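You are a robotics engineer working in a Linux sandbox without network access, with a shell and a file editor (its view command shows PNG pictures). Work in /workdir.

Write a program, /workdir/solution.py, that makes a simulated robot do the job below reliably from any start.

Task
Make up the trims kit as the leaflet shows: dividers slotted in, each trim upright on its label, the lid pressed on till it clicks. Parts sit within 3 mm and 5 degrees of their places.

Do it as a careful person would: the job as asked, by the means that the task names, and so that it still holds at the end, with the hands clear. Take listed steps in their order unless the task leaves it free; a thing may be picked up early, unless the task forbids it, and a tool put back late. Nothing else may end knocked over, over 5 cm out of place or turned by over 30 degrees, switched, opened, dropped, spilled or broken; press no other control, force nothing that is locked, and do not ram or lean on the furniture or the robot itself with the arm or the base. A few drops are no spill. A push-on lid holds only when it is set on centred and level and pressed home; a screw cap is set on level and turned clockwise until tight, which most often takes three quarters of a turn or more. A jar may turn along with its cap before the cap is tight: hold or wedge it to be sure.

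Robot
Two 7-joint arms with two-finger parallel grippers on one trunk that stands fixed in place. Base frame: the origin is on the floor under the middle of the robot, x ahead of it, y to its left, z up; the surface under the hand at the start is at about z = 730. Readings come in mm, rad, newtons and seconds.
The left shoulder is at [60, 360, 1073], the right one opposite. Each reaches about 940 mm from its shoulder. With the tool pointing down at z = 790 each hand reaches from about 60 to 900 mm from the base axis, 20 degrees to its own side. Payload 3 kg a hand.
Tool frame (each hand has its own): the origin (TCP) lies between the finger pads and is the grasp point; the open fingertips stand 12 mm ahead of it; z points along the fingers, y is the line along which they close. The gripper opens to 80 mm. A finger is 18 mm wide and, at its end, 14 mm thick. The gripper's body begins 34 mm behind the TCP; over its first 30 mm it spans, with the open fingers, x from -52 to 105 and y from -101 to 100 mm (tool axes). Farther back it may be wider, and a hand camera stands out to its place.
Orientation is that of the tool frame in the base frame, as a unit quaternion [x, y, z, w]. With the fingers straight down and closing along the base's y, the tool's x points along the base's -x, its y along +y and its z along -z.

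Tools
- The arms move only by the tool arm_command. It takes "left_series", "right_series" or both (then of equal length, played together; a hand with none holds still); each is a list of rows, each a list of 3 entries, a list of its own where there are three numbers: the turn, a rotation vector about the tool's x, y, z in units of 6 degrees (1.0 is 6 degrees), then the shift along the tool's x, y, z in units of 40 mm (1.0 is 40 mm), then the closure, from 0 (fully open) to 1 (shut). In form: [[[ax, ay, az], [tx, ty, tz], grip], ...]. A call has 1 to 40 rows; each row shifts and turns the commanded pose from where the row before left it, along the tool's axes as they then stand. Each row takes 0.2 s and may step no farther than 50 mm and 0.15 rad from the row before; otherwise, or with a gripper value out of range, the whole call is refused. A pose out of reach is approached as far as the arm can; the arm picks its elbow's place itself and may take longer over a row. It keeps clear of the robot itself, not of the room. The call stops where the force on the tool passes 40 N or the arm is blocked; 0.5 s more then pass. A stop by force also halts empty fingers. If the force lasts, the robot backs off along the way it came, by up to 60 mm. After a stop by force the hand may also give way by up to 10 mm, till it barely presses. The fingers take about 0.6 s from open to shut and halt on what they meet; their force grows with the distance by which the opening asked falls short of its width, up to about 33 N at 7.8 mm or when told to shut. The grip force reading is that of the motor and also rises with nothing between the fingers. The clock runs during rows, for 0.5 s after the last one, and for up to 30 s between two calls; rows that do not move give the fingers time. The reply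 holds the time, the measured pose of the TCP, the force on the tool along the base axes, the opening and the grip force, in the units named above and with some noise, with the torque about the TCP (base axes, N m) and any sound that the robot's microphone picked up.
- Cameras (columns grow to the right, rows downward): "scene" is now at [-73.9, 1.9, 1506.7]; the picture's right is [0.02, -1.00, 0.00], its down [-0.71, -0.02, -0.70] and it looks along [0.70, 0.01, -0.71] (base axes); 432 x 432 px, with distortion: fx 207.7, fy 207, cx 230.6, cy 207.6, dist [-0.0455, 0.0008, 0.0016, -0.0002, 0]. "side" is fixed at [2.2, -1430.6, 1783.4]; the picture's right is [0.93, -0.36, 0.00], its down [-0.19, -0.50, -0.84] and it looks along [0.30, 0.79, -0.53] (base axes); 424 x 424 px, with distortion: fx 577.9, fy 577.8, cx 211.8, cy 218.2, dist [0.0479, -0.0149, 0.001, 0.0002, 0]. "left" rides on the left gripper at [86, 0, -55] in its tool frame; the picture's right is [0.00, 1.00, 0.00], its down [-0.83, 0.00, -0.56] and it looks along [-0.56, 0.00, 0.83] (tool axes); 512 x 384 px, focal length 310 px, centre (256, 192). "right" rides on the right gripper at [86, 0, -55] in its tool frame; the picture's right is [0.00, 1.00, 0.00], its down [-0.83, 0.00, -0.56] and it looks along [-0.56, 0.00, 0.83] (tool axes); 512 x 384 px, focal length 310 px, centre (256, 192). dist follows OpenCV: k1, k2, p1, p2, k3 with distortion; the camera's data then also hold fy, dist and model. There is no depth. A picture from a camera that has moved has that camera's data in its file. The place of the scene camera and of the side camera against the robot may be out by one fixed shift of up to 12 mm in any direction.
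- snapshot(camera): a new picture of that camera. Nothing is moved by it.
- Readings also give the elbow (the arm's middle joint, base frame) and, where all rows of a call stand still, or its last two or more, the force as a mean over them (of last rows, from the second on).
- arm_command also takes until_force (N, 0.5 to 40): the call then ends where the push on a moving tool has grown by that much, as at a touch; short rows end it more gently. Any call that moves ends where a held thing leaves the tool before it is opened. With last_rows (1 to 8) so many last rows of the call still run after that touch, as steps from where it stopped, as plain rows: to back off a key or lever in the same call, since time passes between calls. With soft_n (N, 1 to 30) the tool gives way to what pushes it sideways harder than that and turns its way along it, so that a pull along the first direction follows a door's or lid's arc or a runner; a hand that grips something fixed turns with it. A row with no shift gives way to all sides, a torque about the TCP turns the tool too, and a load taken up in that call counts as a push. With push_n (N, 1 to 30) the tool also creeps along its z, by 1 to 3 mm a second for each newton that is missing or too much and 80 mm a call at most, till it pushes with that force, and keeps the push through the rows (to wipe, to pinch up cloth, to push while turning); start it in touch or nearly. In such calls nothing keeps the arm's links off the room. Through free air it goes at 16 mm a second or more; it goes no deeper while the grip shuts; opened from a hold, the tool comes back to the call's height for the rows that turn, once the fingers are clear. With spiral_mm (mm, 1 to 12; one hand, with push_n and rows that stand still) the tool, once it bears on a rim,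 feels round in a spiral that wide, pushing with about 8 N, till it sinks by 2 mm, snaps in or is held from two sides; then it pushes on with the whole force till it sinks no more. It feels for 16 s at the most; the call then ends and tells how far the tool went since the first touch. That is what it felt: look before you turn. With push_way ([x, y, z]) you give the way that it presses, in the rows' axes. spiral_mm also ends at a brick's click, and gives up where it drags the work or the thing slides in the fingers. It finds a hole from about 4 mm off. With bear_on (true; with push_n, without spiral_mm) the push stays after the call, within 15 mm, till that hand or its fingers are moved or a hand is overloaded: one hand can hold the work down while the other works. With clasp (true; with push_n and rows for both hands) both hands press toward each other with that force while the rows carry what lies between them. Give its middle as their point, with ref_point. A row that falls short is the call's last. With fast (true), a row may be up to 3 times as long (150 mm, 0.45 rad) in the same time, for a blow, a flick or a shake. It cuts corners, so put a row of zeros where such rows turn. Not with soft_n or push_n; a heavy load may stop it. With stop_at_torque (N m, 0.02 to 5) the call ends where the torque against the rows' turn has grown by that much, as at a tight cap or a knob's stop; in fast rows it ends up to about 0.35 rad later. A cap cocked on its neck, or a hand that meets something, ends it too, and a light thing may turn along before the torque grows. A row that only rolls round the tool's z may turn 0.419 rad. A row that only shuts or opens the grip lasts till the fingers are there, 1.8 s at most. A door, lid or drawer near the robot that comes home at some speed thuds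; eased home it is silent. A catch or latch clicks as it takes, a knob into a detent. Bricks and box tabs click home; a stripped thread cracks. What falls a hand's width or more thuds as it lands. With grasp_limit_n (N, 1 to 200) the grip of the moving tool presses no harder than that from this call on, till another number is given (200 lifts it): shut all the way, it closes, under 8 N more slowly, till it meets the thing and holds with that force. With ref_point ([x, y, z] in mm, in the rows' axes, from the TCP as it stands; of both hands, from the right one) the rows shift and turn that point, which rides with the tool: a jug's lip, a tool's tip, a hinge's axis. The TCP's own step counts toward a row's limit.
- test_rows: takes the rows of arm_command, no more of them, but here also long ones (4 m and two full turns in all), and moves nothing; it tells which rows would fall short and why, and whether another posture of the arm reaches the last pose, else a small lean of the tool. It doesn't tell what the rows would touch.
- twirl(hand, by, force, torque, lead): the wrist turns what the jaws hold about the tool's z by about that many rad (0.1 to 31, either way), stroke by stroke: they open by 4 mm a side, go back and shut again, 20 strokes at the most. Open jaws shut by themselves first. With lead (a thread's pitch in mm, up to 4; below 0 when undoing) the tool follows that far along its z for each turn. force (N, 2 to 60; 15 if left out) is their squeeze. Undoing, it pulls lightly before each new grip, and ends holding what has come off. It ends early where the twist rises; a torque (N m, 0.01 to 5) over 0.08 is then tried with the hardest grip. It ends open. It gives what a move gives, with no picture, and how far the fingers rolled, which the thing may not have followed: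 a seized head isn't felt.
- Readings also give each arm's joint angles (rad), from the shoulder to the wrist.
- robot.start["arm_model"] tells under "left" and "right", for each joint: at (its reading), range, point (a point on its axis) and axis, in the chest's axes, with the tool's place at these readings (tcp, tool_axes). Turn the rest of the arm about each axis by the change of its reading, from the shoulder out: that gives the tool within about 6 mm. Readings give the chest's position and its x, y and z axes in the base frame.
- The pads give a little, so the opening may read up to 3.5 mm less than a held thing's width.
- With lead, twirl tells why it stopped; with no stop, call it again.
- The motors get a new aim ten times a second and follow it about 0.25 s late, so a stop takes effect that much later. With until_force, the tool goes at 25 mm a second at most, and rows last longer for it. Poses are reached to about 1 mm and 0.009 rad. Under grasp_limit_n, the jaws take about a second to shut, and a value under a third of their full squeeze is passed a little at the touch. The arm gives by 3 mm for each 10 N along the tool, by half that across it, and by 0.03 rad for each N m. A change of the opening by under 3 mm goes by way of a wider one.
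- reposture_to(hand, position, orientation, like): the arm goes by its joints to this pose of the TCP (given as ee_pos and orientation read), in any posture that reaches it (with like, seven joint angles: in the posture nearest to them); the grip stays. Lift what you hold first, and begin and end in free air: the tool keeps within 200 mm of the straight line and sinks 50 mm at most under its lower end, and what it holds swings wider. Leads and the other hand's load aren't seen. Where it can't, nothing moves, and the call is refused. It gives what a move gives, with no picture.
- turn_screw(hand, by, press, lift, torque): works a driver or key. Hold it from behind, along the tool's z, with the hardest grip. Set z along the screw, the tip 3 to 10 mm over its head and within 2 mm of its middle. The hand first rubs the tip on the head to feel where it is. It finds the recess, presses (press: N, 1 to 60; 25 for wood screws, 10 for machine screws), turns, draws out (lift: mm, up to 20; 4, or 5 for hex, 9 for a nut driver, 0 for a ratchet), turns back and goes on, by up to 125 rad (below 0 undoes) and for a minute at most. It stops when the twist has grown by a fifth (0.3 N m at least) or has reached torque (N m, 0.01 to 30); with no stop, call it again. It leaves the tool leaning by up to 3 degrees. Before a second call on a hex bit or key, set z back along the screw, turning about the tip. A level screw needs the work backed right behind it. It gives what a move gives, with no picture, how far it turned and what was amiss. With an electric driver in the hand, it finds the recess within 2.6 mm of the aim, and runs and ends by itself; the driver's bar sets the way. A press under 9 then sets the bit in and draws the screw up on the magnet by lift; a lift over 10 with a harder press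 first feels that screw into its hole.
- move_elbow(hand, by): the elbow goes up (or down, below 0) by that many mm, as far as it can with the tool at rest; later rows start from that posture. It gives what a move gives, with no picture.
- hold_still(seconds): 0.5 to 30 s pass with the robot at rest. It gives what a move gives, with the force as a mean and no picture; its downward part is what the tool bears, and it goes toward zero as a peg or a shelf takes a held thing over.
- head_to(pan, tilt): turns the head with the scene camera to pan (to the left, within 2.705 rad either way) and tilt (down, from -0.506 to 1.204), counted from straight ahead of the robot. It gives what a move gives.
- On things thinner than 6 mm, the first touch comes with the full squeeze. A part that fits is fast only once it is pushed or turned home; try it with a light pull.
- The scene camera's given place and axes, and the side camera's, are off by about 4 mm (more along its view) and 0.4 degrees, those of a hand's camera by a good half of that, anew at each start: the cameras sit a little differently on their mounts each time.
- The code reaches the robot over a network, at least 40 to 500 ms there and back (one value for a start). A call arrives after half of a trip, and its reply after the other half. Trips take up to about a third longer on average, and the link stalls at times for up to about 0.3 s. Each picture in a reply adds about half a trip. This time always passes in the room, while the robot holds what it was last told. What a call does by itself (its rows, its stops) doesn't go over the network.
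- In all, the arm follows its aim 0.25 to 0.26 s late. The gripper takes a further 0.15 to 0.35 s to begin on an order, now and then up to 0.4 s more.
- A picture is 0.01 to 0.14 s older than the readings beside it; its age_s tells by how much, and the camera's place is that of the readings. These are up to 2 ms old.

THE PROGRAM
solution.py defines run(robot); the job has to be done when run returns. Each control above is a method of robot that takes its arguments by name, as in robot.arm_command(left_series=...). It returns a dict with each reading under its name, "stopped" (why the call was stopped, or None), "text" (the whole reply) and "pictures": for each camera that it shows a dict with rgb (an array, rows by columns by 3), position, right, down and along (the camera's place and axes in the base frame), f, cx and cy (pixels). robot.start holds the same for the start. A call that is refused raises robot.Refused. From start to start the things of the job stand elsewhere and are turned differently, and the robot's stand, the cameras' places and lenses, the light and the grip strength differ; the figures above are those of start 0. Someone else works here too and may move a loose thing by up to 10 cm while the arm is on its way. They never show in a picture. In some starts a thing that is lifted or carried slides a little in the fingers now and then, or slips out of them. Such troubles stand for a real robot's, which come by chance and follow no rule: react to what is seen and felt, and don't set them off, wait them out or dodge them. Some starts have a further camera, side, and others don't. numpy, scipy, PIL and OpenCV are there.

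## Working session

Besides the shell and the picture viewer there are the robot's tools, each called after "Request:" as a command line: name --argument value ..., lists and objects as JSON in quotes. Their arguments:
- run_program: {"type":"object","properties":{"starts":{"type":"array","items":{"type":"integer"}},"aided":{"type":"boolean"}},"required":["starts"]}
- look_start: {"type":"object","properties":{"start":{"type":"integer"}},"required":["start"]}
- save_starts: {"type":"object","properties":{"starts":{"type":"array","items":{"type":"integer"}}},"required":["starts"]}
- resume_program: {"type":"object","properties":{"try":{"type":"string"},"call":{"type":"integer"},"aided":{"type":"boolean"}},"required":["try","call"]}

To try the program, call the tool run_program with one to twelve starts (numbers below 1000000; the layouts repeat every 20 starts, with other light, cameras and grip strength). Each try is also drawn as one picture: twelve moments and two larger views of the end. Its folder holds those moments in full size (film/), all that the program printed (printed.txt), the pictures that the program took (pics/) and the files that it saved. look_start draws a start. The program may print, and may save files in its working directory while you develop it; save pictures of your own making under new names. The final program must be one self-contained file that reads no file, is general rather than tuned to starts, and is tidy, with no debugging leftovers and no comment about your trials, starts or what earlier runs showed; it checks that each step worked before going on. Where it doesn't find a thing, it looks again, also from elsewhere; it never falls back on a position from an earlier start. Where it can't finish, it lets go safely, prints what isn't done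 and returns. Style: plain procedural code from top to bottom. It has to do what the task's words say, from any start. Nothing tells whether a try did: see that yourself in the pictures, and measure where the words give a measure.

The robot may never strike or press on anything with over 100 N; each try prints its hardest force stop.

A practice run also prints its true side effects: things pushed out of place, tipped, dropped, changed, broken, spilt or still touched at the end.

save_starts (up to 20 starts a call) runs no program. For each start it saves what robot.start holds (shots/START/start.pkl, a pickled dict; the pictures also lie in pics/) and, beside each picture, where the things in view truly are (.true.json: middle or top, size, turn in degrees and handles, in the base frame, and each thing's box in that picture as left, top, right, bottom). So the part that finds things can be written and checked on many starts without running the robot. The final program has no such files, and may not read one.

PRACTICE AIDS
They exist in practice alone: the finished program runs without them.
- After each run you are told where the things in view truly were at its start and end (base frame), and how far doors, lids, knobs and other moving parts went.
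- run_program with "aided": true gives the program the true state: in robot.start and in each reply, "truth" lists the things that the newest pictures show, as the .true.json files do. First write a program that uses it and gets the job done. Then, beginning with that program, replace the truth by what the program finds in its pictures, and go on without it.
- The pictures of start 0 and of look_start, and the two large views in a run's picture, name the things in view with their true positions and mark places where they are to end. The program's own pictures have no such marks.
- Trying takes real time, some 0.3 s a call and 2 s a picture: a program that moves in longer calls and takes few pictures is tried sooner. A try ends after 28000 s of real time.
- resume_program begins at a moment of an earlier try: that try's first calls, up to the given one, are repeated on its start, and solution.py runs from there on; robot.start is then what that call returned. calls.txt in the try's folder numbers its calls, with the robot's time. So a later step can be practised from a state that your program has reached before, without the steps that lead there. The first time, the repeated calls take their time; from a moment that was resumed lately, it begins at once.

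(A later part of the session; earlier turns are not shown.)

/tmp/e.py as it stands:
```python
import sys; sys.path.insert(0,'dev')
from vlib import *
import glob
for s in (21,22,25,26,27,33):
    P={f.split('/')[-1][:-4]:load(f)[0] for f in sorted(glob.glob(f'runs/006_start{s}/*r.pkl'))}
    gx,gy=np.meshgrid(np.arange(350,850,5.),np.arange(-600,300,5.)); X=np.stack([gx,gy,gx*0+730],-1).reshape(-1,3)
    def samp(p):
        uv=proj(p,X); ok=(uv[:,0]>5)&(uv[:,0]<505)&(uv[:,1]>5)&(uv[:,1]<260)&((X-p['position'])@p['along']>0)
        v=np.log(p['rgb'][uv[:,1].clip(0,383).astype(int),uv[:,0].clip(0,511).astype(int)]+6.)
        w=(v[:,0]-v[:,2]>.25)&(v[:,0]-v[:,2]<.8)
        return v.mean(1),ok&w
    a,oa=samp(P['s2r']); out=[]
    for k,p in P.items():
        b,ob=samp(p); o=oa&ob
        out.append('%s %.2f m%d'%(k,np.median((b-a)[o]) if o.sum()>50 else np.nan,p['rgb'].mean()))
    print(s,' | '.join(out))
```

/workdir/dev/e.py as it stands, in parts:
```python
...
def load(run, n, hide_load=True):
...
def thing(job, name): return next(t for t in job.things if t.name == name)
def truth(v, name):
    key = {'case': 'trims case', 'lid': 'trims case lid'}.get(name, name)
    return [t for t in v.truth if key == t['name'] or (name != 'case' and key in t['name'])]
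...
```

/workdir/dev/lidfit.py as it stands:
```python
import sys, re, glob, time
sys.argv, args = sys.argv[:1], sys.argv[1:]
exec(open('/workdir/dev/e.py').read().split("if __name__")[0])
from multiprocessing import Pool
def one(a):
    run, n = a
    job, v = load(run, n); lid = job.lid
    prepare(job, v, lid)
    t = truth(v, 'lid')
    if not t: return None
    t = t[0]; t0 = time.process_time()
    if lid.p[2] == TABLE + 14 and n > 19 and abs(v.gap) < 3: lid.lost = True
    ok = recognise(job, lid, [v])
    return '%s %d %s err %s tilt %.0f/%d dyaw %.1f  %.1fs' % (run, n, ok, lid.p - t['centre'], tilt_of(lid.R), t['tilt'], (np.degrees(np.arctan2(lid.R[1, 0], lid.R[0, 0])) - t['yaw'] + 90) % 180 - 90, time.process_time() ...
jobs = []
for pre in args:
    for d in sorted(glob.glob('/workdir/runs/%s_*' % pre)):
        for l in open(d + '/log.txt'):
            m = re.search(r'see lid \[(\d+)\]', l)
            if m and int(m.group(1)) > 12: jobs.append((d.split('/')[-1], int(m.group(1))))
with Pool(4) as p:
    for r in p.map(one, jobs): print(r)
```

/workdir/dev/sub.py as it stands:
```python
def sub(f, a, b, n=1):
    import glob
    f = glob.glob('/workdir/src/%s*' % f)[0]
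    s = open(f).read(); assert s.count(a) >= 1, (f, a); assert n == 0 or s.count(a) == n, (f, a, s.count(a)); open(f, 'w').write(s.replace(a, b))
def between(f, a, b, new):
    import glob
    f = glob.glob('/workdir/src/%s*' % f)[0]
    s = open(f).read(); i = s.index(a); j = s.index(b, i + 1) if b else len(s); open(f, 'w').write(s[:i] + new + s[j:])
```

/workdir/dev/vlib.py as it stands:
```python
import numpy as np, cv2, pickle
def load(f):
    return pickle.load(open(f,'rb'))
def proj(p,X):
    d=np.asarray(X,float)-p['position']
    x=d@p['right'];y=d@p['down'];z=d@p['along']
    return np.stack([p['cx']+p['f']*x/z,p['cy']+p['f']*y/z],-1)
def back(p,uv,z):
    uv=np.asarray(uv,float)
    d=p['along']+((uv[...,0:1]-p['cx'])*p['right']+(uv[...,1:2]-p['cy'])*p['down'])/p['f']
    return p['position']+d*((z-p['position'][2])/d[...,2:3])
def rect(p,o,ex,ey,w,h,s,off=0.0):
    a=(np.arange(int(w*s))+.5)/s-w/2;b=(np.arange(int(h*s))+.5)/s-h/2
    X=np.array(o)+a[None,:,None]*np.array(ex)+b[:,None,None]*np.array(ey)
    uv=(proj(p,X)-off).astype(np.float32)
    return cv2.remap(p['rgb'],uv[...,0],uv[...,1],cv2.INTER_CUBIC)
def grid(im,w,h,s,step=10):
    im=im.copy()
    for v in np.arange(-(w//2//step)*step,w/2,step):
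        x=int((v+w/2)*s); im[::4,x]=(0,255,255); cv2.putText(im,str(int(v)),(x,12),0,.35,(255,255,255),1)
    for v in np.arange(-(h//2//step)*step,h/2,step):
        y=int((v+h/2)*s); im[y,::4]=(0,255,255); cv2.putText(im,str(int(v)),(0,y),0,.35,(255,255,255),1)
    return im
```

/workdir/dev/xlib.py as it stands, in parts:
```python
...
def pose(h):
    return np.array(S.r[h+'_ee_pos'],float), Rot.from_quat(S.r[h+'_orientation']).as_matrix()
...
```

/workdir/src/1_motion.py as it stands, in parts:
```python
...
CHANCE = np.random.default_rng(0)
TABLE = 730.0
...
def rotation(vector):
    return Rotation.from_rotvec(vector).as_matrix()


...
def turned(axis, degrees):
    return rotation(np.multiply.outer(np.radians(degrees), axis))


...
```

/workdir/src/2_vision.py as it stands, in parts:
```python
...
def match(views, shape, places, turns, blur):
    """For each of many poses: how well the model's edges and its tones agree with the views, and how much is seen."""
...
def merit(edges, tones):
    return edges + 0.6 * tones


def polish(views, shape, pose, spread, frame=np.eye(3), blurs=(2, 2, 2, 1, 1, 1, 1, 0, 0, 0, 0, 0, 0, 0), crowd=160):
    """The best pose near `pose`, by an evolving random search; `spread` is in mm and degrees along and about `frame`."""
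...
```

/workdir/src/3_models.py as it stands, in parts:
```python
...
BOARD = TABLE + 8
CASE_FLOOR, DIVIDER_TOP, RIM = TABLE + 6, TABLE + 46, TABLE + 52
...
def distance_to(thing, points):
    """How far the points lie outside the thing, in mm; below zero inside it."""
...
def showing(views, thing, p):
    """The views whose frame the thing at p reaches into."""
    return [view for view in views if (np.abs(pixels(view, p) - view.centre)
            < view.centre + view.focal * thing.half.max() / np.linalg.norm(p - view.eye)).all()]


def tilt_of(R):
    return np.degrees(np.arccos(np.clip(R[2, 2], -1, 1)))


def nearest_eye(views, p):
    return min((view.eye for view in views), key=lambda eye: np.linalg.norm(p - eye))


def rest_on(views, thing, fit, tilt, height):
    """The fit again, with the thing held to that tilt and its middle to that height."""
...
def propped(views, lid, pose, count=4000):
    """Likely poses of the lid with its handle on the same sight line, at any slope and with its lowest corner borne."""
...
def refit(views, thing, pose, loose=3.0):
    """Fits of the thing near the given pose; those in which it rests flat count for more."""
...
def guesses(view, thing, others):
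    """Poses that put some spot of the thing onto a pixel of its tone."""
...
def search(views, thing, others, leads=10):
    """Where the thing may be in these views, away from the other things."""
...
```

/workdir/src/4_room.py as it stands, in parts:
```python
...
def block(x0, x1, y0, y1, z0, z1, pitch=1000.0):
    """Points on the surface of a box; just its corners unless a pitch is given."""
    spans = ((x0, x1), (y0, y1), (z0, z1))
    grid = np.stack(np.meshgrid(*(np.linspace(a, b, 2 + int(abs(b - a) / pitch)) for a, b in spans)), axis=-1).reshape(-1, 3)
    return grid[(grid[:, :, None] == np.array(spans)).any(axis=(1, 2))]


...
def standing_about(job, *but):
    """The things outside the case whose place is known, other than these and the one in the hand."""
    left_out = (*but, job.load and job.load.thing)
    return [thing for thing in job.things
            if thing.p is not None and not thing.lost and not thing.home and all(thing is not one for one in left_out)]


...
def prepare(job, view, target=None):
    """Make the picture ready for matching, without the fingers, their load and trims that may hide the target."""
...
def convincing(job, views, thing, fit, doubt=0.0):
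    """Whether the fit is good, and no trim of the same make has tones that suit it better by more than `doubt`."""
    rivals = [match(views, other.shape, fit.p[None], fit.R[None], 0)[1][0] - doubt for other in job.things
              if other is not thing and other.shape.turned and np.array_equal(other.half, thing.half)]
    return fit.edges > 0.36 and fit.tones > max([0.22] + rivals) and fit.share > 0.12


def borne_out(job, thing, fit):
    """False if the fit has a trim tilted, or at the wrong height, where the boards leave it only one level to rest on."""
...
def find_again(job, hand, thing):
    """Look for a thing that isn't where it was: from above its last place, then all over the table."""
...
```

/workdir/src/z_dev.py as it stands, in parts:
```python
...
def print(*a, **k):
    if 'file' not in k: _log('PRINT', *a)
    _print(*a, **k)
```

View /workdir/v/m1.png

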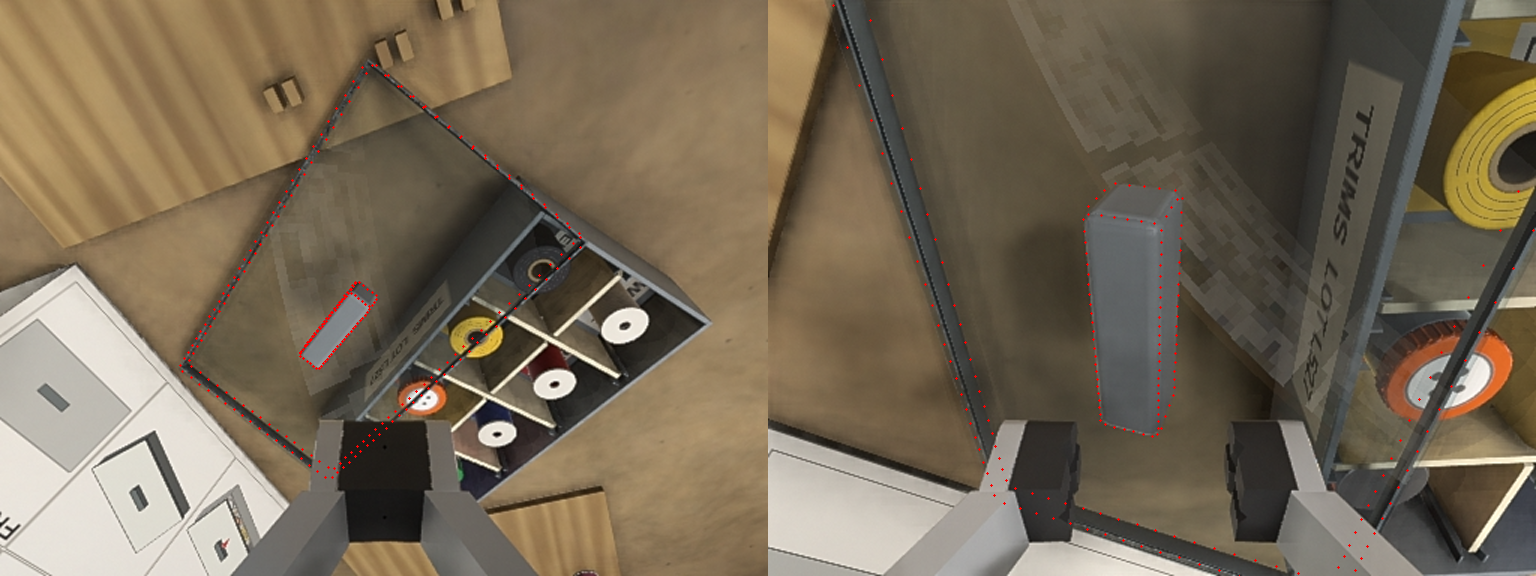

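```bash
cd /workdir && cat > /tmp/p1.py <<'EOF'
import sys; sys.path.insert(0, '/workdir/dev')
from sub import *
between('3_', 'def propped(', 'def refit(', '''def propped(views, lid, pose, count=4000):
    """Likely poses of the lid with its handle on the same sight line, but with one side or end propped up."""
    supports = CHANCE.choice(lid.supports, count)
    slopes = CHANCE.choice([(34, 0), (0, 22), (4, 0)], count) * CHANCE.uniform(-1, 1, (count, 1)) * (supports < RIM)[:, None]
    angles = np.c_[slopes, np.full(count, np.degrees(np.arctan2(pose[1][1, 0], pose[1][0, 0])))]
    turns = Rotation.from_euler("xyz", CHANCE.normal(angles, (1, 1, 2)), degrees=True).as_matrix()
    eye = nearest_eye(views, pose[0])
    ray = pose[0] + 10 * pose[1][:, 2] - eye
    heights = supports + np.abs(turns[:, 2]) @ lid.half + 10 * turns[:, 2, 2]
    places = eye + np.outer((heights - eye[2]) / ray[2], ray) - 10 * turns[..., 2] + CHANCE.normal(0, 1.5, (count, 3))
    edges, tones, _ = match(views, lid.shape.sketch, places, turns, 3)
    return [(places[i], turns[i]) for i in np.argsort(-merit(edges, tones))[:3]]


''')
EOF
python3 /tmp/p1.py; sed -i 's/Pool(4)/Pool(2)/' dev/lidfit.py; python3 dev/lidfit.py 012 014 | sed 's/  */ /g'
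```

```text
012_start0 56 True err [-0.4 0.5 -0.7] tilt 0/0 dyaw 0.2 1.8s
012_start0 57 True err [-0.6 2.2 -2.3] tilt 1/0 dyaw 0.3 2.2s
012_start0 58 True err [ 0.1 -0.6 0. ] tilt 0/0 dyaw 0.4 3.5s
012_start0 59 True err [ 0.2 0.8 -0.8] tilt 1/0 dyaw 0.2 1.5s
012_start1 58 True err [0.1 0.1 0. ] tilt 0/0 dyaw 0.4 1.7s
012_start2 73 True err [0.2 0.6 1.2] tilt 4/3 dyaw 0.3 4.3s
012_start2 74 True err [-2. 0.2 0.3] tilt 3/3 dyaw 0.1 1.6s
012_start5 66 True err [-0.1 -0. 0. ] tilt 0/0 dyaw 0.3 1.5s
012_start6 69 True err [ 1.5 0.3 -0.4] tilt 0/0 dyaw 0.3 1.9s
012_start7 63 True err [0.2 0.8 0. ] tilt 0/0 dyaw 0.2 1.6s
012_start8 70 True err [ 0.6 -0.1 0. ] tilt 0/0 dyaw 0.3 1.6s
012_start9 54 True err [ 0.5 -1.9 2. ] tilt 0/3 dyaw 0.7 3.5s
014_start11 55 True err [ 0.2 -0.1 0. ] tilt 0/0 dyaw -0.1 1.8s
014_start13 58 True err [-1.7 -1. 2.3] tilt 1/3 dyaw -0.1 3.4s
014_start13 67 True err [-2.1 -2.3 3.3] tilt 2/3 dyaw 0.3 3.3s
014_start13 68 True err [-0.6 -0.5 1. ] tilt 2/3 dyaw 0.5 3.5s
014_start13 69 True err [-0.8 -1. 1.1] tilt 2/3 dyaw 0.3 1.8s
014_start13 70 True err [ 0.4 -0.5 0. ] tilt 0/0 dyaw 0.1 3.9s
014_start13 71 True err [-0.1 -1.1 0.7] tilt 1/0 dyaw -0.3 1.9s
014_start14 60 True err [0.3 0.2 0. ] tilt 0/0 dyaw -0.3 2.0s
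014_start14 69 True err [ 1.3 2.6 -2.7] tilt 16/19 dyaw 0.3 3.9s
014_start14 70 True err [ 12.2 11.5 -30.1] tilt 1/19 dyaw 0.4 5.9s
014_start14 71 True err [ 10.1 10.9 -30. ] tilt 0/19 dyaw 0.3 1.7s
014_start14 72 True err [ 13.6 1.9 -26.1] tilt 10/19 dyaw 0.3 5.6s
014_start14 73 True err [ 16.1 5.3 -27.2] tilt 10/19 dyaw 1.8 5.4s
014_start14 74 True err [ 18.8 7.3 -26.3] tilt 10/19 dyaw 1.9 5.9s
014_start15 57 True err [-0. -0.6 -0.7] tilt 3/3 dyaw -0.4 0.9s
014_start3 79 True err [ 0.3 0.3 -0.3] tilt 1/0 dyaw 0.1 0.9s
014_start4 60 True err [0.2 0.3 0. ] tilt 0/0 dyaw -0.2 1.9s
```

```bash
cd /workdir && cat > /tmp/t1.py <<'EOF'
import sys; sys.argv = sys.argv[:1]
exec(open('/workdir/dev/e.py').read().split("if __name__")[0])
for n in (69, 70, 71, 73):
    job, v = load('014_start14', n); lid = job.lid; prepare(job, v, lid)
    t = truth(v, 'lid')[0]
    R = turned(Z, t['yaw']) @ turned(X, -19); p = np.array(t['centre'], float)
    B = (2,) * 4 + (1,) * 5 + (0,) * 9
    f = polish([v], lid.shape, (p, R), (3, 3, 3, 1.5, 1.5, 1), R, B)
    sc = lambda p, R: [round(float(merit(*match([v], lid.shape.sketch, p[None], R[None], b)[:2])[0]), 2) for b in range(4)]
    print(n, 'true', f.p - p, round(f.merit, 2), sc(f.p, f.R))
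    g = search([v], lid, standing_about(job, lid))
    g = max(g, key=lambda o: o.quality)
    print('  found', g.p - p, round(tilt_of(g.R)), round(g.merit, 2), sc(g.p, g.R), 'ray miss', np.cross((g.p + 10 * g.R[:, 2] - v.eye) / np.linalg.norm(g.p + 10 * g.R[:, 2] - v.eye), f.p + 10 * f.R[:, 2] - v.eye))
    for q, Q in propped([v], lid, (g.p, g.R)):
        h = polish([v], lid.shape, (q, Q), (2, 2, 2, 1.5, 1.5, .6), Q, B)
        print('    seed', q - p, round(tilt_of(Q)), sc(q, Q), '->', h.p - p, round(tilt_of(h.R)), round(h.merit, 2))
EOF
python3 /tmp/t1.py
```

```text
69 true [0.5 1.  0. ] 1.09 [1.11, 1.17, 1.36, 1.55]
  found [ 0.6  1.1 -0.1] 17 1.09 [1.1, 1.18, 1.36, 1.55] ray miss [ 0. -0. -0.]
    seed [ 0.2 -1.   2.7] 19 [0.95, 1.08, 1.31, 1.55] -> [0.5 0.9 0.1] 17 1.09
    seed [-0.3 -2.1  3.1] 19 [0.87, 1.02, 1.28, 1.54] -> [0.5 0.9 0.2] 17 1.09
    seed [0.4 1.2 0.7] 15 [0.95, 1.11, 1.34, 1.54] -> [0.5 1.  0. ] 17 1.09
70 true [-1.2 -0.2  0.2] 0.94 [0.94, 0.99, 1.15, 1.42]
  found [ 12.2  11.5 -30.1] 1 0.86 [0.85, 0.91, 1.06, 1.33] ray miss [-0.1 -6.1 -2.9]
    seed [ 12.6   9.7 -28.5] 1 [0.62, 0.73, 0.99, 1.39] -> [ 12.2  11.6 -30.5] 1 0.84
    seed [ 11.6   8.9 -27.3] 1 [0.59, 0.68, 0.95, 1.37] -> [ 12.2  11.5 -30. ] 1 0.86
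    seed [ 11.    7.5 -28.7] 2 [0.56, 0.66, 0.92, 1.36] -> [ 12.1  11.5 -30. ] 1 0.86
71 true [-0.3  1.1  1.3] 0.99 [0.98, 1.03, 1.19, 1.45]
  found [ 10.4   2.2 -21.9] 6 0.91 [0.93, 0.94, 1.05, 1.3] ray miss [ 4.6 -4.3  1.4]
    seed [ 10.9   4.9 -22.5] 6 [0.6, 0.7, 0.96, 1.37] -> [ 11.1   2.8 -21.8] 6 0.9
    seed [ 10.2   4.9 -21.1] 5 [0.56, 0.67, 0.93, 1.37] -> [ 11.1   2.8 -21.9] 6 0.9
    seed [-0.4  0.7 -1.2] 20 [0.69, 0.78, 0.99, 1.36] -> [-0.3  1.1  1.3] 18 0.99
73 true [-0.   0.6  0.8] 0.99 [1.01, 1.03, 1.2, 1.48]
  found [-1.1 -0.1  1.6] 18 0.98 [0.98, 1.02, 1.19, 1.47] ray miss [ 0.2 -0.4 -0. ]
    seed [-0.8 -0.1  1.8] 20 [0.74, 0.89, 1.12, 1.45] -> [ 1.   1.  -0.1] 18 0.97
    seed [ 2.   1.1 -0.8] 18 [0.74, 0.88, 1.13, 1.45] -> [ 1.   1.  -0.1] 18 0.97
    seed [ 0.4  1.4 -1. ] 22 [0.76, 0.87, 1.1, 1.42] -> [ 0.5  0.6 -0.1] 18 0.95
```

```bash
cd /workdir && cat > /tmp/p1.py <<'EOF'
import sys; sys.path.insert(0, '/workdir/dev')
from sub import *
between('3_', 'def propped(', 'def guesses(', '''def propped(views, lid, fit, count=4000):
    """For each of some heights, the likeliest pose of the lid with its handle on the same sight line and a side or end propped up."""
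    supports = CHANCE.choice(lid.supports, count)
    slopes = CHANCE.choice([(34, 0), (0, 22), (4, 0)], count) * CHANCE.uniform(-1, 1, (count, 1)) * (supports < RIM)[:, None]
    angles = np.c_[slopes, np.full(count, np.degrees(np.arctan2(fit.R[1, 0], fit.R[0, 0])))]
    turns = Rotation.from_euler("xyz", CHANCE.normal(angles, (1, 1, 2)), degrees=True).as_matrix()
    eye = nearest_eye(views, fit.p)
    ray = fit.p + 10 * fit.R[:, 2] - eye
    heights = supports + np.abs(turns[:, 2]) @ lid.half + 10 * turns[:, 2, 2]
    places = eye + np.outer((heights - eye[2]) / ray[2], ray) - 10 * turns[..., 2] + CHANCE.normal(0, 2.5, (count, 3))
    worth = merit(*match(views, lid.shape.sketch, places, turns, 3)[:2])
    bands = np.digitize(places[:, 2], TABLE + np.array([28, 40, 58]))
    return [(places[i], turns[i]) for i in (np.argmax(worth + 9 * (bands == band)) for band in range(4))]


def refit(views, thing, pose, loose=3.0):
    """Fits of the thing near the given pose; those in which it rests flat count for more."""
    turn = min(8.0, 35 * loose / thing.half.max())
    if len(thing.supports) == 1:
        return [polish(views, thing.shape, pose, (loose, loose, 0, 0, 0, turn), crowd=120)]
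    tip = turn if thing.shape.turned else 1.5
    spread, blurs = (loose, loose, loose, tip, tip, 0 if thing.shape.turned else turn), (2,) * 4 + (1,) * 5 + (0,) * 9
    fits = [polish(views, thing.shape, pose, spread, pose[1], blurs)]
    if not thing.shape.turned:
        fits += [polish(views, thing.shape, seed, spread, seed[1], blurs) for seed in propped(views, thing, fits[0])]
    for fit in fits:
        if fit.R[2, 2] < (0 if thing.two_ended else -0.7):
            fit.R = fit.R @ rotation(np.pi * X)
        askew = min(abs(tilt_of(fit.R) - tilt) for tilt, _ in thing.rests)
        fit.quality *= 0.75 if thing.shape.turned and askew < 11 else 0.88
    best = max(fits, key=lambda fit: fit.merit)
    return fits + [rest_on(views, thing, best, tilt, support + height) for tilt, height in thing.rests for support in thing.supports
                   if abs(tilt_of(best.R) - tilt) < 35 and abs(support + height - best.p[2]) < 14]


''')
between('4_', 'def borne_out(', 'def find_again(', '''def borne_out(job, thing, fit):
    """False if the fit has the lid cut into the case, or a trim tilted or at the wrong height where it has only one level to rest on."""
    if thing is job.lid:
        return distance_to(job.case, fit.p + block(-125, 125, -69, 69, -3, -3, 20) @ fit.R.T).min() > -4
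    if not thing.shape.turned or any(board.p is None for board in job.boards):
        return True
    beyond = min((np.abs((fit.p - board.p) @ board.R) - board.half)[:2].max() for board in job.boards)
    level = BOARD if beyond < 0 else TABLE
    return abs(beyond) < 25 or any(abs(tilt_of(fit.R) - tilt) < 4 and abs(fit.p[2] - level - height) < 2 for tilt, height in thing.rests)


def recognise(job, thing, views):
    """Bring the thing's pose up to date from these views, wherever it is in them; False if it isn't there."""
    def best():
        return max(fits, key=lambda fit: fit.quality * (1 if borne_out(job, thing, fit) else 0.7))

    near = showing(views, thing, thing.p) if thing.p is not None and not thing.lost else []
    fits = [fit for fit in refit(near, thing, (thing.p, thing.R)) if convincing(job, near, thing, fit, 0.1)] if near else []
    if not fits or np.linalg.norm(best().p - thing.p) > (6 if thing.shape.turned else 2.5):
        may_lie_on = job.case if thing is job.lid and thing.lost else None
        others = [other for other in standing_about(job, thing, may_lie_on) if (other.name == "board") == (thing.name == "board")]
        fits += [fit for fit in search(views, thing, others) if convincing(job, showing(views, thing, fit.p), thing, fit)]
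    if fits:
        thing.p, thing.R, thing.lost = best().p, best().R, False
    return bool(fits)


''')
EOF
python3 /tmp/p1.py; python3 dev/lidfit.py 012 014 | sed 's/  */ /g'
```

```text
012_start0 56 True err [-0.4 0.5 -0.7] tilt 0/0 dyaw 0.3 2.0s
012_start0 57 True err [-0.1 0.4 -0.1] tilt 2/0 dyaw 0.3 1.8s
012_start0 58 True err [ 0.1 -0.6 0. ] tilt 0/0 dyaw 0.4 3.5s
012_start0 59 True err [ 0.2 0.8 -0.8] tilt 1/0 dyaw 0.2 1.9s
012_start1 58 True err [0.1 0.1 0. ] tilt 0/0 dyaw 0.4 2.0s
012_start2 73 True err [-1.5 0. -2.4] tilt 1/3 dyaw 1.5 3.6s
012_start2 74 True err [-2. 0.2 0.3] tilt 3/3 dyaw 0.1 1.4s
012_start5 66 True err [ 0.4 -2.2 1.8] tilt 3/0 dyaw 0.3 3.5s
012_start6 69 True err [ 1.5 0.3 -0.4] tilt 0/0 dyaw 0.3 2.3s
012_start7 63 True err [0.2 0.7 0. ] tilt 0/0 dyaw 0.2 2.0s
012_start8 70 True err [ 0.5 -0.1 0. ] tilt 0/0 dyaw 0.3 2.1s
012_start9 54 True err [ 0.5 -1.9 2. ] tilt 0/3 dyaw 0.7 3.9s
014_start11 55 True err [ 0.2 -0.1 0. ] tilt 0/0 dyaw -0.1 2.0s
014_start13 58 True err [-1.8 -1. 2.3] tilt 1/3 dyaw -0.1 4.4s
014_start13 67 True err [-2.1 -2.3 3.3] tilt 2/3 dyaw 0.3 3.7s
014_start13 68 True err [-0.7 -0.6 1.2] tilt 2/3 dyaw 0.5 4.7s
014_start13 69 True err [-3.9 -2.9 4.6] tilt 2/3 dyaw 0.2 4.8s
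014_start13 70 True err [ 0.4 -0.5 0. ] tilt 0/0 dyaw 0.2 4.1s
014_start13 71 True err [-0.1 -1.1 0.7] tilt 1/0 dyaw -0.3 1.9s
014_start14 60 True err [0.3 0.2 0. ] tilt 0/0 dyaw -0.3 2.3s
014_start14 69 True err [0.4 0.9 0.1] tilt 17/19 dyaw 0.4 3.9s
014_start14 70 True err [-1.1 -0.2 0.2] tilt 18/19 dyaw 0.1 5.9s
014_start14 71 True err [-0.3 1.1 1.2] tilt 18/19 dyaw 0.2 6.2s
014_start14 72 True err [-0.6 -0.1 1.4] tilt 18/19 dyaw 0.0 5.2s
014_start14 73 True err [-0.5 0.5 1.3] tilt 20/19 dyaw 0.4 6.3s
014_start14 74 True err [-0.3 -0. 0.8] tilt 18/19 dyaw 0.5 5.3s
014_start15 57 True err [-0. -0.6 -0.7] tilt 3/3 dyaw -0.4 2.3s
014_start3 79 True err [ 0.2 0.3 -0.3] tilt 1/0 dyaw 0.1 1.4s
014_start4 60 True err [0.2 0.3 0. ] tilt 0/0 dyaw -0.2 2.2s
```

```bash
cd /workdir && grep -h "see lid \[1, 2\]" runs/012_*/log.txt runs/014_*/log.txt | sed 's/  */ /g' | cut -d']' -f2- | cut -c1-150
```

```text
 True [ 750.5 -304.8 752. ] tilt 0 yaw -89.9 ['e0.66 t0.79 s2.36', 'e0.68 t0.80 s2.35'] ERR [-0.5 0.2 0. ] tilt 0 yaw -90.0
 True [ 800.2 -354.8 752. ] tilt 0 yaw -90.2 ['e0.66 t0.75 s2.14', 'e0.68 t0.76 s2.13'] ERR [-0.8 0.2 0. ] tilt 0 yaw -90.0
 True [ 874.8 -566. 753.5] tilt 3 yaw -5.7 ['e0.64 t0.81 s0.75', 'e0.55 t0.79 s0.73'] ERR [-4.2 1. 1.5] tilt 3 yaw -6.0
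 True [ 850.2 -504.3 752. ] tilt 0 yaw -90.5 ['e0.61 t0.76 s1.17', 'e0.63 t0.77 s1.17'] ERR [-0.8 0.7 0. ] tilt 0 yaw -90.0
 True [ 816.9 -436.6 752. ] tilt 0 yaw 160.3 ['e0.75 t0.87 s1.77', 'e0.76 t0.86 s1.76'] ERR [-0.1 0.4 0. ] tilt 0 yaw -20.0
 True [ 751.2 -405.4 752. ] tilt 0 yaw 90.1 ['e0.64 t0.84 s1.90', 'e0.66 t0.84 s1.90'] ERR [ 0.2 -0.4 0. ] tilt 0 yaw -90.0
 True [ 750.6 -455.3 752. ] tilt 0 yaw -89.9 ['e0.63 t0.83 s1.61', 'e0.63 t0.83 s1.61'] ERR [-0.4 -0.3 0. ] tilt 0 yaw -90.0
 True [ 853.9 -304.8 750.5] tilt 3 yaw 83.1 ['e0.70 t0.75 s2.07', 'e0.58 t0.74 s2.08'] ERR [-1.1 0.2 0.5] tilt 3 yaw 83.0
 True [ 793.8 -430.2 749.4] tilt 2 yaw -106.8 ['e0.68 t0.82 s1.77', 'e0.56 t0.78 s1.77'] ERR [-0.2 -0.2 0.4] tilt 3 yaw -107.0
 True [ 751.6 -504. 752. ] tilt 0 yaw -89.8 ['e0.61 t0.85 s1.24', 'e0.64 t0.85 s1.23'] ERR [0.6 1. 0. ] tilt 0 yaw -90.0
 True [ 800.7 -455.1 752. ] tilt 0 yaw -89.9 ['e0.64 t0.76 s1.59', 'e0.66 t0.78 s1.59'] ERR [-0.3 -0.1 0. ] tilt 0 yaw -90.0
 True [ 813.8 -371.4 750.6] tilt 2 yaw -158.9 ['e0.64 t0.78 s2.14', 'e0.55 t0.75 s2.13'] ERR [-0.2 0.6 0.6] tilt 3 yaw -159.0
 True [ 805.6 -296.4 752. ] tilt 0 yaw 89.5 ['e0.72 t0.78 s2.16', 'e0.74 t0.78 s2.15'] ERR [0.6 0.6 0. ] tilt 0 yaw -90.0
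 True [ 774.1 -413.4 751. ] tilt 4 yaw -79.8 ['e0.68 t0.82 s1.94', 'e0.58 t0.80 s1.94'] ERR [-0.9 -0.4 -1. ] tilt 3 yaw 100.0
 True [ 800.3 -355.3 752. ] tilt 0 yaw -90.0 ['e0.67 t0.78 s2.16', 'e0.68 t0.79 s2.16'] ERR [-0.7 -0.3 0. ] tilt 0 yaw -90.0
 True [ 750.8 -504.3 752. ] tilt 0 yaw -90.0 ['e0.56 t0.81 s1.25', 'e0.60 t0.81 s1.25'] ERR [-0.2 0.7 0. ] tilt 0 yaw -90.0
```

```bash
cd /workdir && cat > /tmp/p1.py <<'EOF'
import sys; sys.path.insert(0, '/workdir/dev')
from sub import *
sub('3_', '''    """Fits of the thing near the given pose; those in which it rests flat count for more."""
    turn = min(8.0, 35 * loose / thing.half.max())
    if len(thing.supports) == 1:
        return [polish(views, thing.shape, pose, (loose, loose, 0, 0, 0, turn), crowd=120)]
''', '''    """Fits of the thing near the given pose; those in which it has only slid, or rests flat, count for more."""
    turn = min(8.0, 35 * loose / thing.half.max())
    slid = [] if thing.shape.turned else [polish(views, thing.shape, pose, (loose, loose, 0, 0, 0, turn), crowd=120)]
    if len(thing.supports) == 1:
        return slid
''')
sub('3_', '''    return fits + [rest_on(views, thing, best, tilt, support + height) for tilt, height in thing.rests for support in thing.supports
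                   if abs(tilt_of(best.R) - tilt) < 35 and abs(support + height - best.p[2]) < 14]
''', '''    return slid + fits + [rest_on(views, thing, best, tilt, support + height) for tilt, height in thing.rests for support in thing.supports
                          if abs(tilt_of(best.R) - tilt) < 35 and abs(support + height - best.p[2]) < 14]
''')
EOF
python3 /tmp/p1.py; python3 dev/lidfit.py 012 014 | sed 's/  */ /g' | cut -c5- | paste - - | column -t -s$'\t'; awk '/PLACE_TRIM press/{f=1} f' runs/014_start12/log.txt | sed 's/  */ /g' | cut -c1-165 | head -70
```

```text
 435 PLACE_TRIM press stud tin cpu 92 wall 692
 439 plan 1632 ('left', array([860. , 209.7, 762.5]), 'lean 20 gap 52 cost 124', False)
 444 see press stud tin [44] True [863.4 208.4 752. ] tilt 0 yaw 136.2 ['e0.79 t0.82 s0.83', 'e0.80 t0.82 s0.83'] ERR [0.4 0.4 0. ] tilt 0 yaw 128.0
 444 plan 1632 ('left', array([861.1, 209.7, 762.5]), 'lean 20 gap 52 cost 124', False)
 454 held press stud tin 33.0 [ 1.4 0. 10.5] pitch 19.8
 454 SET_DOWN press stud tin cpu 93 wall 710
 456 inhand 45 [ 1.4 0. 10.5] pitch 19.8 SEEN [1.8 0.5 3.7] -0.7 m1.16 TAKEN gap 33.0 TRUE [2. 0.1 3.9] tilt 1
 456 plan 720 ('left', array([ 548.3, -119.6, 758.4]), 'lean 19 gap 54 cost -66', '')
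 456 REPLY ['stopped in row 16 (left hand): the held thing left the tool; the commanded pose is now the measured one']
 456 stop left [607.5, -58.9, 836.7] [-2.1, -1.8, 0.0] gap 0.0
 461 PRINT the press stud tin slipped out of the fingers; trying again
 461 PLACE_TRIM press stud tin cpu 94 wall 719
 461 FIND_AGAIN right press stud tin cpu 94 wall 719
 468 see press stud tin [46] True [629. 231.9 752. ] tilt 0 yaw 92.5 ['e0.80 t0.51 s0.48', 'e0.79 t0.51 s0.48'] ERR [-77. 228.9 5. ] tilt 89 yaw 160.0
 474 plan 1632 ('left', array([629. , 231.9, 763. ]), 'lean 0 gap 52 cost 108', False)
 479 see press stud tin [47] True [628.1 188.4 744. ] tilt 0 yaw 82.9 ['e0.71 t0.44 s0.83', 'e0.75 t0.45 s0.83'] ERR [-77.9 185.4 -3. ] tilt 89 yaw 160.0
 479 plan 1632 ('left', array([628.1, 188.4, 755. ]), 'lean 0 gap 52 cost 108', False)
 483 see press stud tin [48] False [628.1 188.4 744. ] tilt 0 yaw 82.9 ['e0.11 t0.00 s0.45 x', 'e0.08 t0.00 s0.47 x'] ERR [-77.9 185.4 -3. ] tilt 89 yaw 160.0
 483 FIND_AGAIN left press stud tin cpu 100 wall 747
 486 see press stud tin [49] True [639.6 192.2 733. ] tilt 2 yaw 138.7 ['e0.84 t0.51 s0.84', 'e0.50 t0.62 s0.85'] ERR [-66.4 189.2 -14. ] tilt 89 yaw 160.0
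 486 plan 1584 None
 486 PRINT no hand can get at the press stud tin; trying again
 486 PLACE_TRIM press stud tin cpu 103 wall 753
 486 FIND_AGAIN left press stud tin cpu 103 wall 753
 490 see press stud tin [50] True [638.5 190.4 732.8] tilt 2 yaw 79.7 ['e0.84 t0.51 s0.84', 'e0.30 t0.78 s0.52 x'] ERR [-67.5 187.4 -14.2] tilt 89 yaw 160.0
 490 plan 1584 None
 490 PRINT no hand can get at the press stud tin; trying again
 490 PLACE_TRIM press stud tin cpu 106 wall 760
 490 FIND_AGAIN left press stud tin cpu 106 wall 761
 494 see press stud tin [51] True [638.6 191.2 733.2] tilt 2 yaw 156.9 ['e0.83 t0.51 s0.84', 'e0.48 t0.66 s0.85'] ERR [-67.4 188.2 -13.8] tilt 89 yaw 160.0
 494 plan 1584 None
 494 PRINT no hand can get at the press stud tin; trying again
 494 PLACE_TRIM press stud tin cpu 109 wall 768
 494 FIND_AGAIN left press stud tin cpu 109 wall 768
 498 see press stud tin [52] True [707. -3.5 742. ] tilt 25 yaw -156.7 ['e0.48 t0.63 s0.85', 'e0.33 t0.78 s0.45 x'] ERR [ 1. -6.5 -5. ] tilt 89 yaw 160.0
 498 plan 1080 None
 498 PRINT no hand can get at the press stud tin; trying again
 498 PLACE_TRIM orange button pot cpu 111 wall 775
 498 plan 1632 ('left', array([569.4, 356.4, 755. ]), 'lean 0 gap 52 cost 100', False)
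 503 see orange button pot [53] True [569.6 356.9 748. ] tilt 0 yaw -30.7 ['e0.68 t0.45 s0.83', 'e0.73 t0.44 s0.83'] ERR [-0.4 0.9 0. ] tilt 0 yaw 4.0
 503 plan 1632 ('left', array([569.6, 356.9, 755. ]), 'lean 0 gap 52 cost 100', False)
 514 held orange button pot 32.8 [ 0.5 -0. 7.3] pitch 0.0
 514 SET_DOWN orange button pot cpu 113 wall 795
 516 inhand 54 [ 0.5 -0. 7.3] pitch 0.0 SEEN [ 0.8 0.4 -1.4] 1.0 m1.00 gap 32.8 TRUE [-1. -0.4 -0.2] tilt 0
 516 plan 144 ('left', array([550.2, -90.4, 755.3]), 'lean 0 gap 54 cost -59', '')
 522 inhand 55 [ 0.5 -0. 7.3] pitch 0.0 SEEN [ 0.7 0.3 -1.4] 0.8 m1.01 gap 32.8 TRUE [-0.3 -0. 0.3] tilt 1
 523 stop left [550.6, -89.8, 755.1] [-0.5, 0.0, 0.4] gap 32.8
 526 let go [550.6 -89.8 755.1] gap 32.8 -> 54.0
 529 PLACE_TRIM orange button pot cpu 115 wall 815
 535 plan 1632 ('right', array([550.3, -89.3, 770.8]), 'lean 0 gap 52 cost 0', True)
 540 see orange button pot [56] True [549.8 -90.5 748. ] tilt 0 yaw -59.7 ['e0.70 t0.47 s0.83', 'e0.75 t0.45 s0.83'] ERR [-1.2 -0.5 0. ] tilt 0 yaw -11.0
 540 plan 1632 ('right', array([549.8, -90.5, 771. ]), 'lean 0 gap 52 cost 0', True)
 550 held orange button pot 32.7 [ 0. -0. 23.] pitch -0.1
 554 inhand 57 [ 0. -0. 23.] pitch -0.1 SEEN [ 0.6 0.1 -0.7] 1.7 m1.04 gap 32.3 TRUE [-0.1 0.1 0.3] tilt 0
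 554 see case [57] True [ 714.4 -157.4 756. ] tilt 0 yaw 78.8 ['e0.54 t0.52 s0.43'] ERR [0.4 0.6 0. ] tilt 0 yaw 79.0
 564 let go [ 753.1 -134.2 777.6] gap 32.3 -> 36.2
 568 see case [58] True [ 713.5 -157.4 756. ] tilt 0 yaw 78.6 ['e0.61 t0.52 s0.49'] ERR [-0.5 0.6 0. ] tilt 0 yaw 79.0
 568 off orange button pot [58] [0.9 0.4 0. ] ERR [-0.4 0.2 0. ] tilt 0 yaw -40.0
 568 PLACE_TRIM size label roll cpu 119 wall 865
 568 plan 1632 ('right', array([458.7, 53.4, 766. ]), 'lean 0 gap 52 cost 0', True)
 574 see size label roll [59] True [458.9 52.9 745. ] tilt 0 yaw 70.4 ['e0.94 t0.71 s0.68', 'e0.97 t0.71 s0.68'] ERR [-0.1 -0.1 0. ] tilt 0 yaw -141.0
 574 plan 1632 ('right', array([458.9, 52.9, 766. ]), 'lean 0 gap 52 cost 0', True)
 585 held size label roll 32.2 [-0.2 0. 21. ] pitch 0.2
 590 inhand 60 [-0.2 0. 21. ] pitch 0.2 SEEN [-0.4 0. 0. ] -0.2 m1.31 gap 32.1 TRUE [-0.7 0.1 0.5] tilt 0
 590 see case [60] True [ 713.7 -157.7 756. ] tilt 0 yaw 78.6 ['e0.62 t0.50 s0.48'] ERR [-0.3 0.3 0. ] tilt 0 yaw 79.0
 600 let go [ 741.7 -195.7 776.9] gap 32.1 -> 36.2
 604 see case [61] True [ 713.1 -158.3 756. ] tilt 0 yaw 78.5 ['e0.75 t0.51 s0.56'] ERR [-0.9 -0.3 0. ] tilt 0 yaw 79.0
 604 off size label roll [61] [ 0.7 -0.7 0. ] ERR [-1.1 -0.6 0. ] tilt 0 yaw 169.0
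 604 PLACE_TRIM elastic roll cpu 123 wall 916
 604 plan 1632 Nonebash: column: command not found
```

```bash
cd /workdir && python3 dev/lidfit.py 012 014 | sed 's/  */ /g; s/_start/:/; s/True err//' | paste - - ; python3 dev/e.py 014_start12 46 47 49 52
```

```text
012:0 56  [-0.4 0.6 -0.7] tilt 0/0 dyaw 0.2 2.4s	012:0 57  [-0.2 0.3 -0.1] tilt 2/0 dyaw 0.3 2.0s
012:0 58  [ 0.1 -0.6 0. ] tilt 0/0 dyaw 0.4 5.0s	012:0 59  [ 0.2 0.8 -0.8] tilt 1/0 dyaw 0.2 2.3s
012:1 58  [0.1 0.1 0. ] tilt 0/0 dyaw 0.4 2.3s	012:2 73  [0.2 0.6 1.2] tilt 4/3 dyaw 0.3 4.5s
012:2 74  [-2. 0.2 0.3] tilt 3/3 dyaw 0.1 2.2s	012:5 66  [-0.1 -0. 0. ] tilt 0/0 dyaw 0.3 2.3s
012:6 69  [ 1.4 0.3 -0.4] tilt 0/0 dyaw 0.4 2.0s	012:7 63  [0.2 0.8 0. ] tilt 0/0 dyaw 0.2 2.0s
012:8 70  [ 0.6 -0.1 0. ] tilt 0/0 dyaw 0.3 2.1s	012:9 54  [ 0.5 -1.9 2. ] tilt 0/3 dyaw 0.7 4.7s
014:11 55  [ 0.2 -0.1 0. ] tilt 0/0 dyaw -0.1 1.9s	014:13 58  [-1.8 -1. 2.3] tilt 1/3 dyaw -0.1 4.3s
014:13 67  [-4.9 -3.1 5.8] tilt 1/3 dyaw 0.4 2.2s	014:13 68  [-0.8 -0.6 1.2] tilt 2/3 dyaw 0.5 4.9s
014:13 69  [-0.9 -1. 1.2] tilt 2/3 dyaw 0.3 2.2s	014:13 70  [ 0.4 -0.5 0. ] tilt 0/0 dyaw 0.2 5.2s
014:13 71  [-0.1 -1.1 0.7] tilt 1/0 dyaw -0.3 2.4s	014:14 60  [0.3 0.2 0. ] tilt 0/0 dyaw -0.3 2.0s
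014:14 69  [ 1.4 2.6 -2.8] tilt 15/19 dyaw 0.3 5.0s	014:14 70  [-1.1 -0.2 0.2] tilt 18/19 dyaw 0.1 6.4s
014:14 71  [-0.3 1.1 1.3] tilt 18/19 dyaw 0.2 6.2s	014:14 72  [0.1 0.2 1.2] tilt 18/19 dyaw 0.1 6.6s
014:14 73  [-0.1 0.5 0.8] tilt 19/19 dyaw 0.3 6.0s	014:14 74  [-0.8 -0.3 0.8] tilt 18/19 dyaw 0.5 6.4s
014:15 57  [-0. -0.6 -0.7] tilt 3/3 dyaw -0.4 2.0s	014:3 79  [ 0.2 0.4 -0.3] tilt 1/0 dyaw 0.1 1.7s
014:4 60  [0.2 0.3 0. ] tilt 0/0 dyaw -0.2 2.0s	
```

View /workdir/v/m1.png

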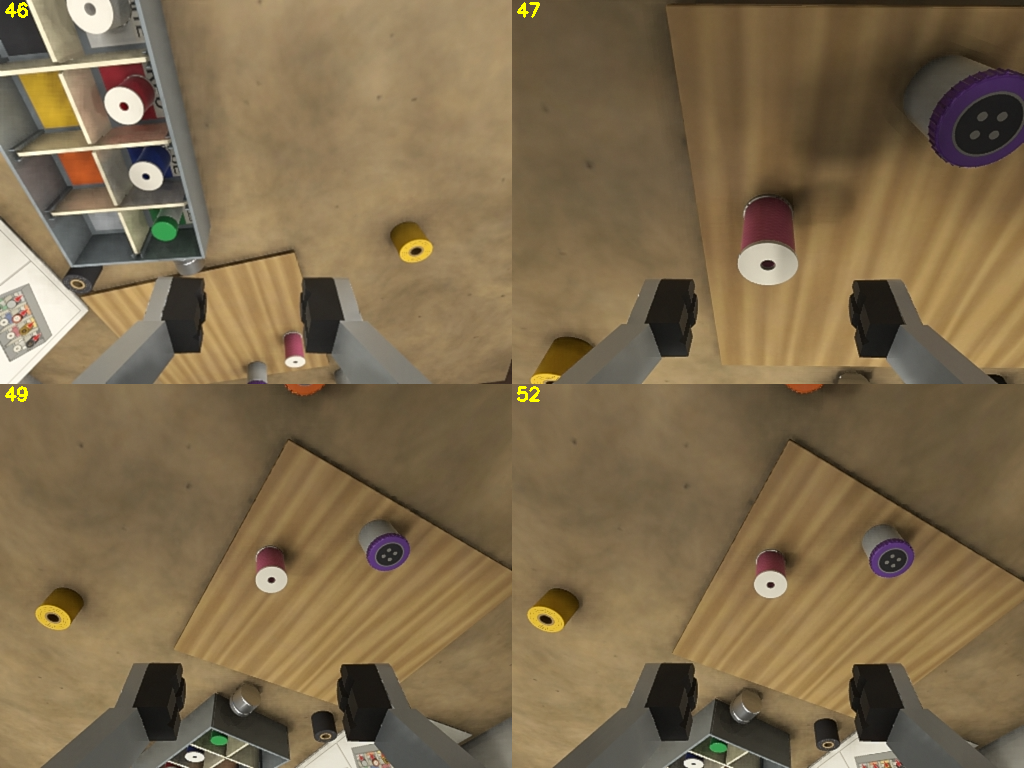

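```bash
cd /workdir && cat > dev/slips.py <<'EOF'
import sys, re, glob, pickle, numpy as np
np.set_printoptions(suppress=True, precision=0)
for d in sorted(sum((glob.glob('/workdir/runs/%s_*' % p) for p in sys.argv[1:]), [])):
    try: L = open(d + '/log.txt').read().split('\n')
    except OSError: continue
    for i, l in enumerate(L):
        m = re.search(r'PRINT the (.*) slipped', l)
        if not m: continue
        name = m.group(1)
        stop = [x for x in L[max(0, i - 4):i] if ' stop ' in x]
        at = np.array(eval(re.search(r'(\[[^\]]*\])', stop[-1]).group(1))) if stop else None
        nxt = next((re.search(r'see %s \[(\d+)' % name, x) for x in L[i:] if re.search(r'see %s \[(\d+)' % name, x)), None)
        if not nxt: print(d[-12:], name, at, 'no look'); continue
        v = pickle.load(open(d + '/v%03d.pkl' % int(nxt.group(1)), 'rb'))
        cp, cR = v['things'][0][1:3]
        t = [t for t in v['truth'] if (name in t['name'])]
        out = lambda p: np.linalg.norm((np.abs((p - cp) @ cR)[:2] - (125, 69)).clip(0))
        print(d.split('/')[-1], name, 'hand z %.0f from case %.0f' % (at[2], out(at)) if at is not None else '', *(['-> rolled %.0f, from case %.0f, z %.0f tilt %d' % (np.linalg.norm((t[0]['centre'] - at)[:2]), out(np.array(t[0]['centre'])), t[0]['centre'][2], t[0]['tilt'])] if t and at is not None else ['unseen']))
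EOF
python3 dev/slips.py 00 007 008 009 010 011 012 014 2>&1 | tail -40
```

```text
011_start10 short divider hand z 826 from case 0 -> rolled 142, from case 87, z 758 tilt 0
012_start0 red spool hand z 833 from case 75 -> rolled 126, from case 201, z 749 tilt 0
012_start0 lid hand z 833 from case 182 -> rolled 18, from case 199, z 752 tilt 0
012_start7 orange button pot hand z 834 from case 54 -> rolled 129, from case 166, z 748 tilt 0
012_start7 orange button pot hand z 859 from case 138 -> rolled 28, from case 166, z 748 tilt 0
012_start9 orange button pot hand z 836 from case 146 -> rolled 124, from case 262, z 748 tilt 0
014_start12 white spool hand z 833 from case 92 -> rolled 133, from case 184, z 749 tilt 0
014_start12 press stud tin hand z 837 from case 54 -> rolled 116, from case 32, z 747 tilt 89
014_start13 lid hand z 837 from case 248 -> rolled 28, from case 276, z 750 tilt 3
014_start13 lid hand z 835 from case 142 -> rolled 16, from case 157, z 752 tilt 0
014_start14 blue spool hand z 835 from case 0 -> rolled 114, from case 32, z 749 tilt 0
014_start14 lid hand z 836 from case 35 -> rolled 25, from case 50, z 774 tilt 19
```

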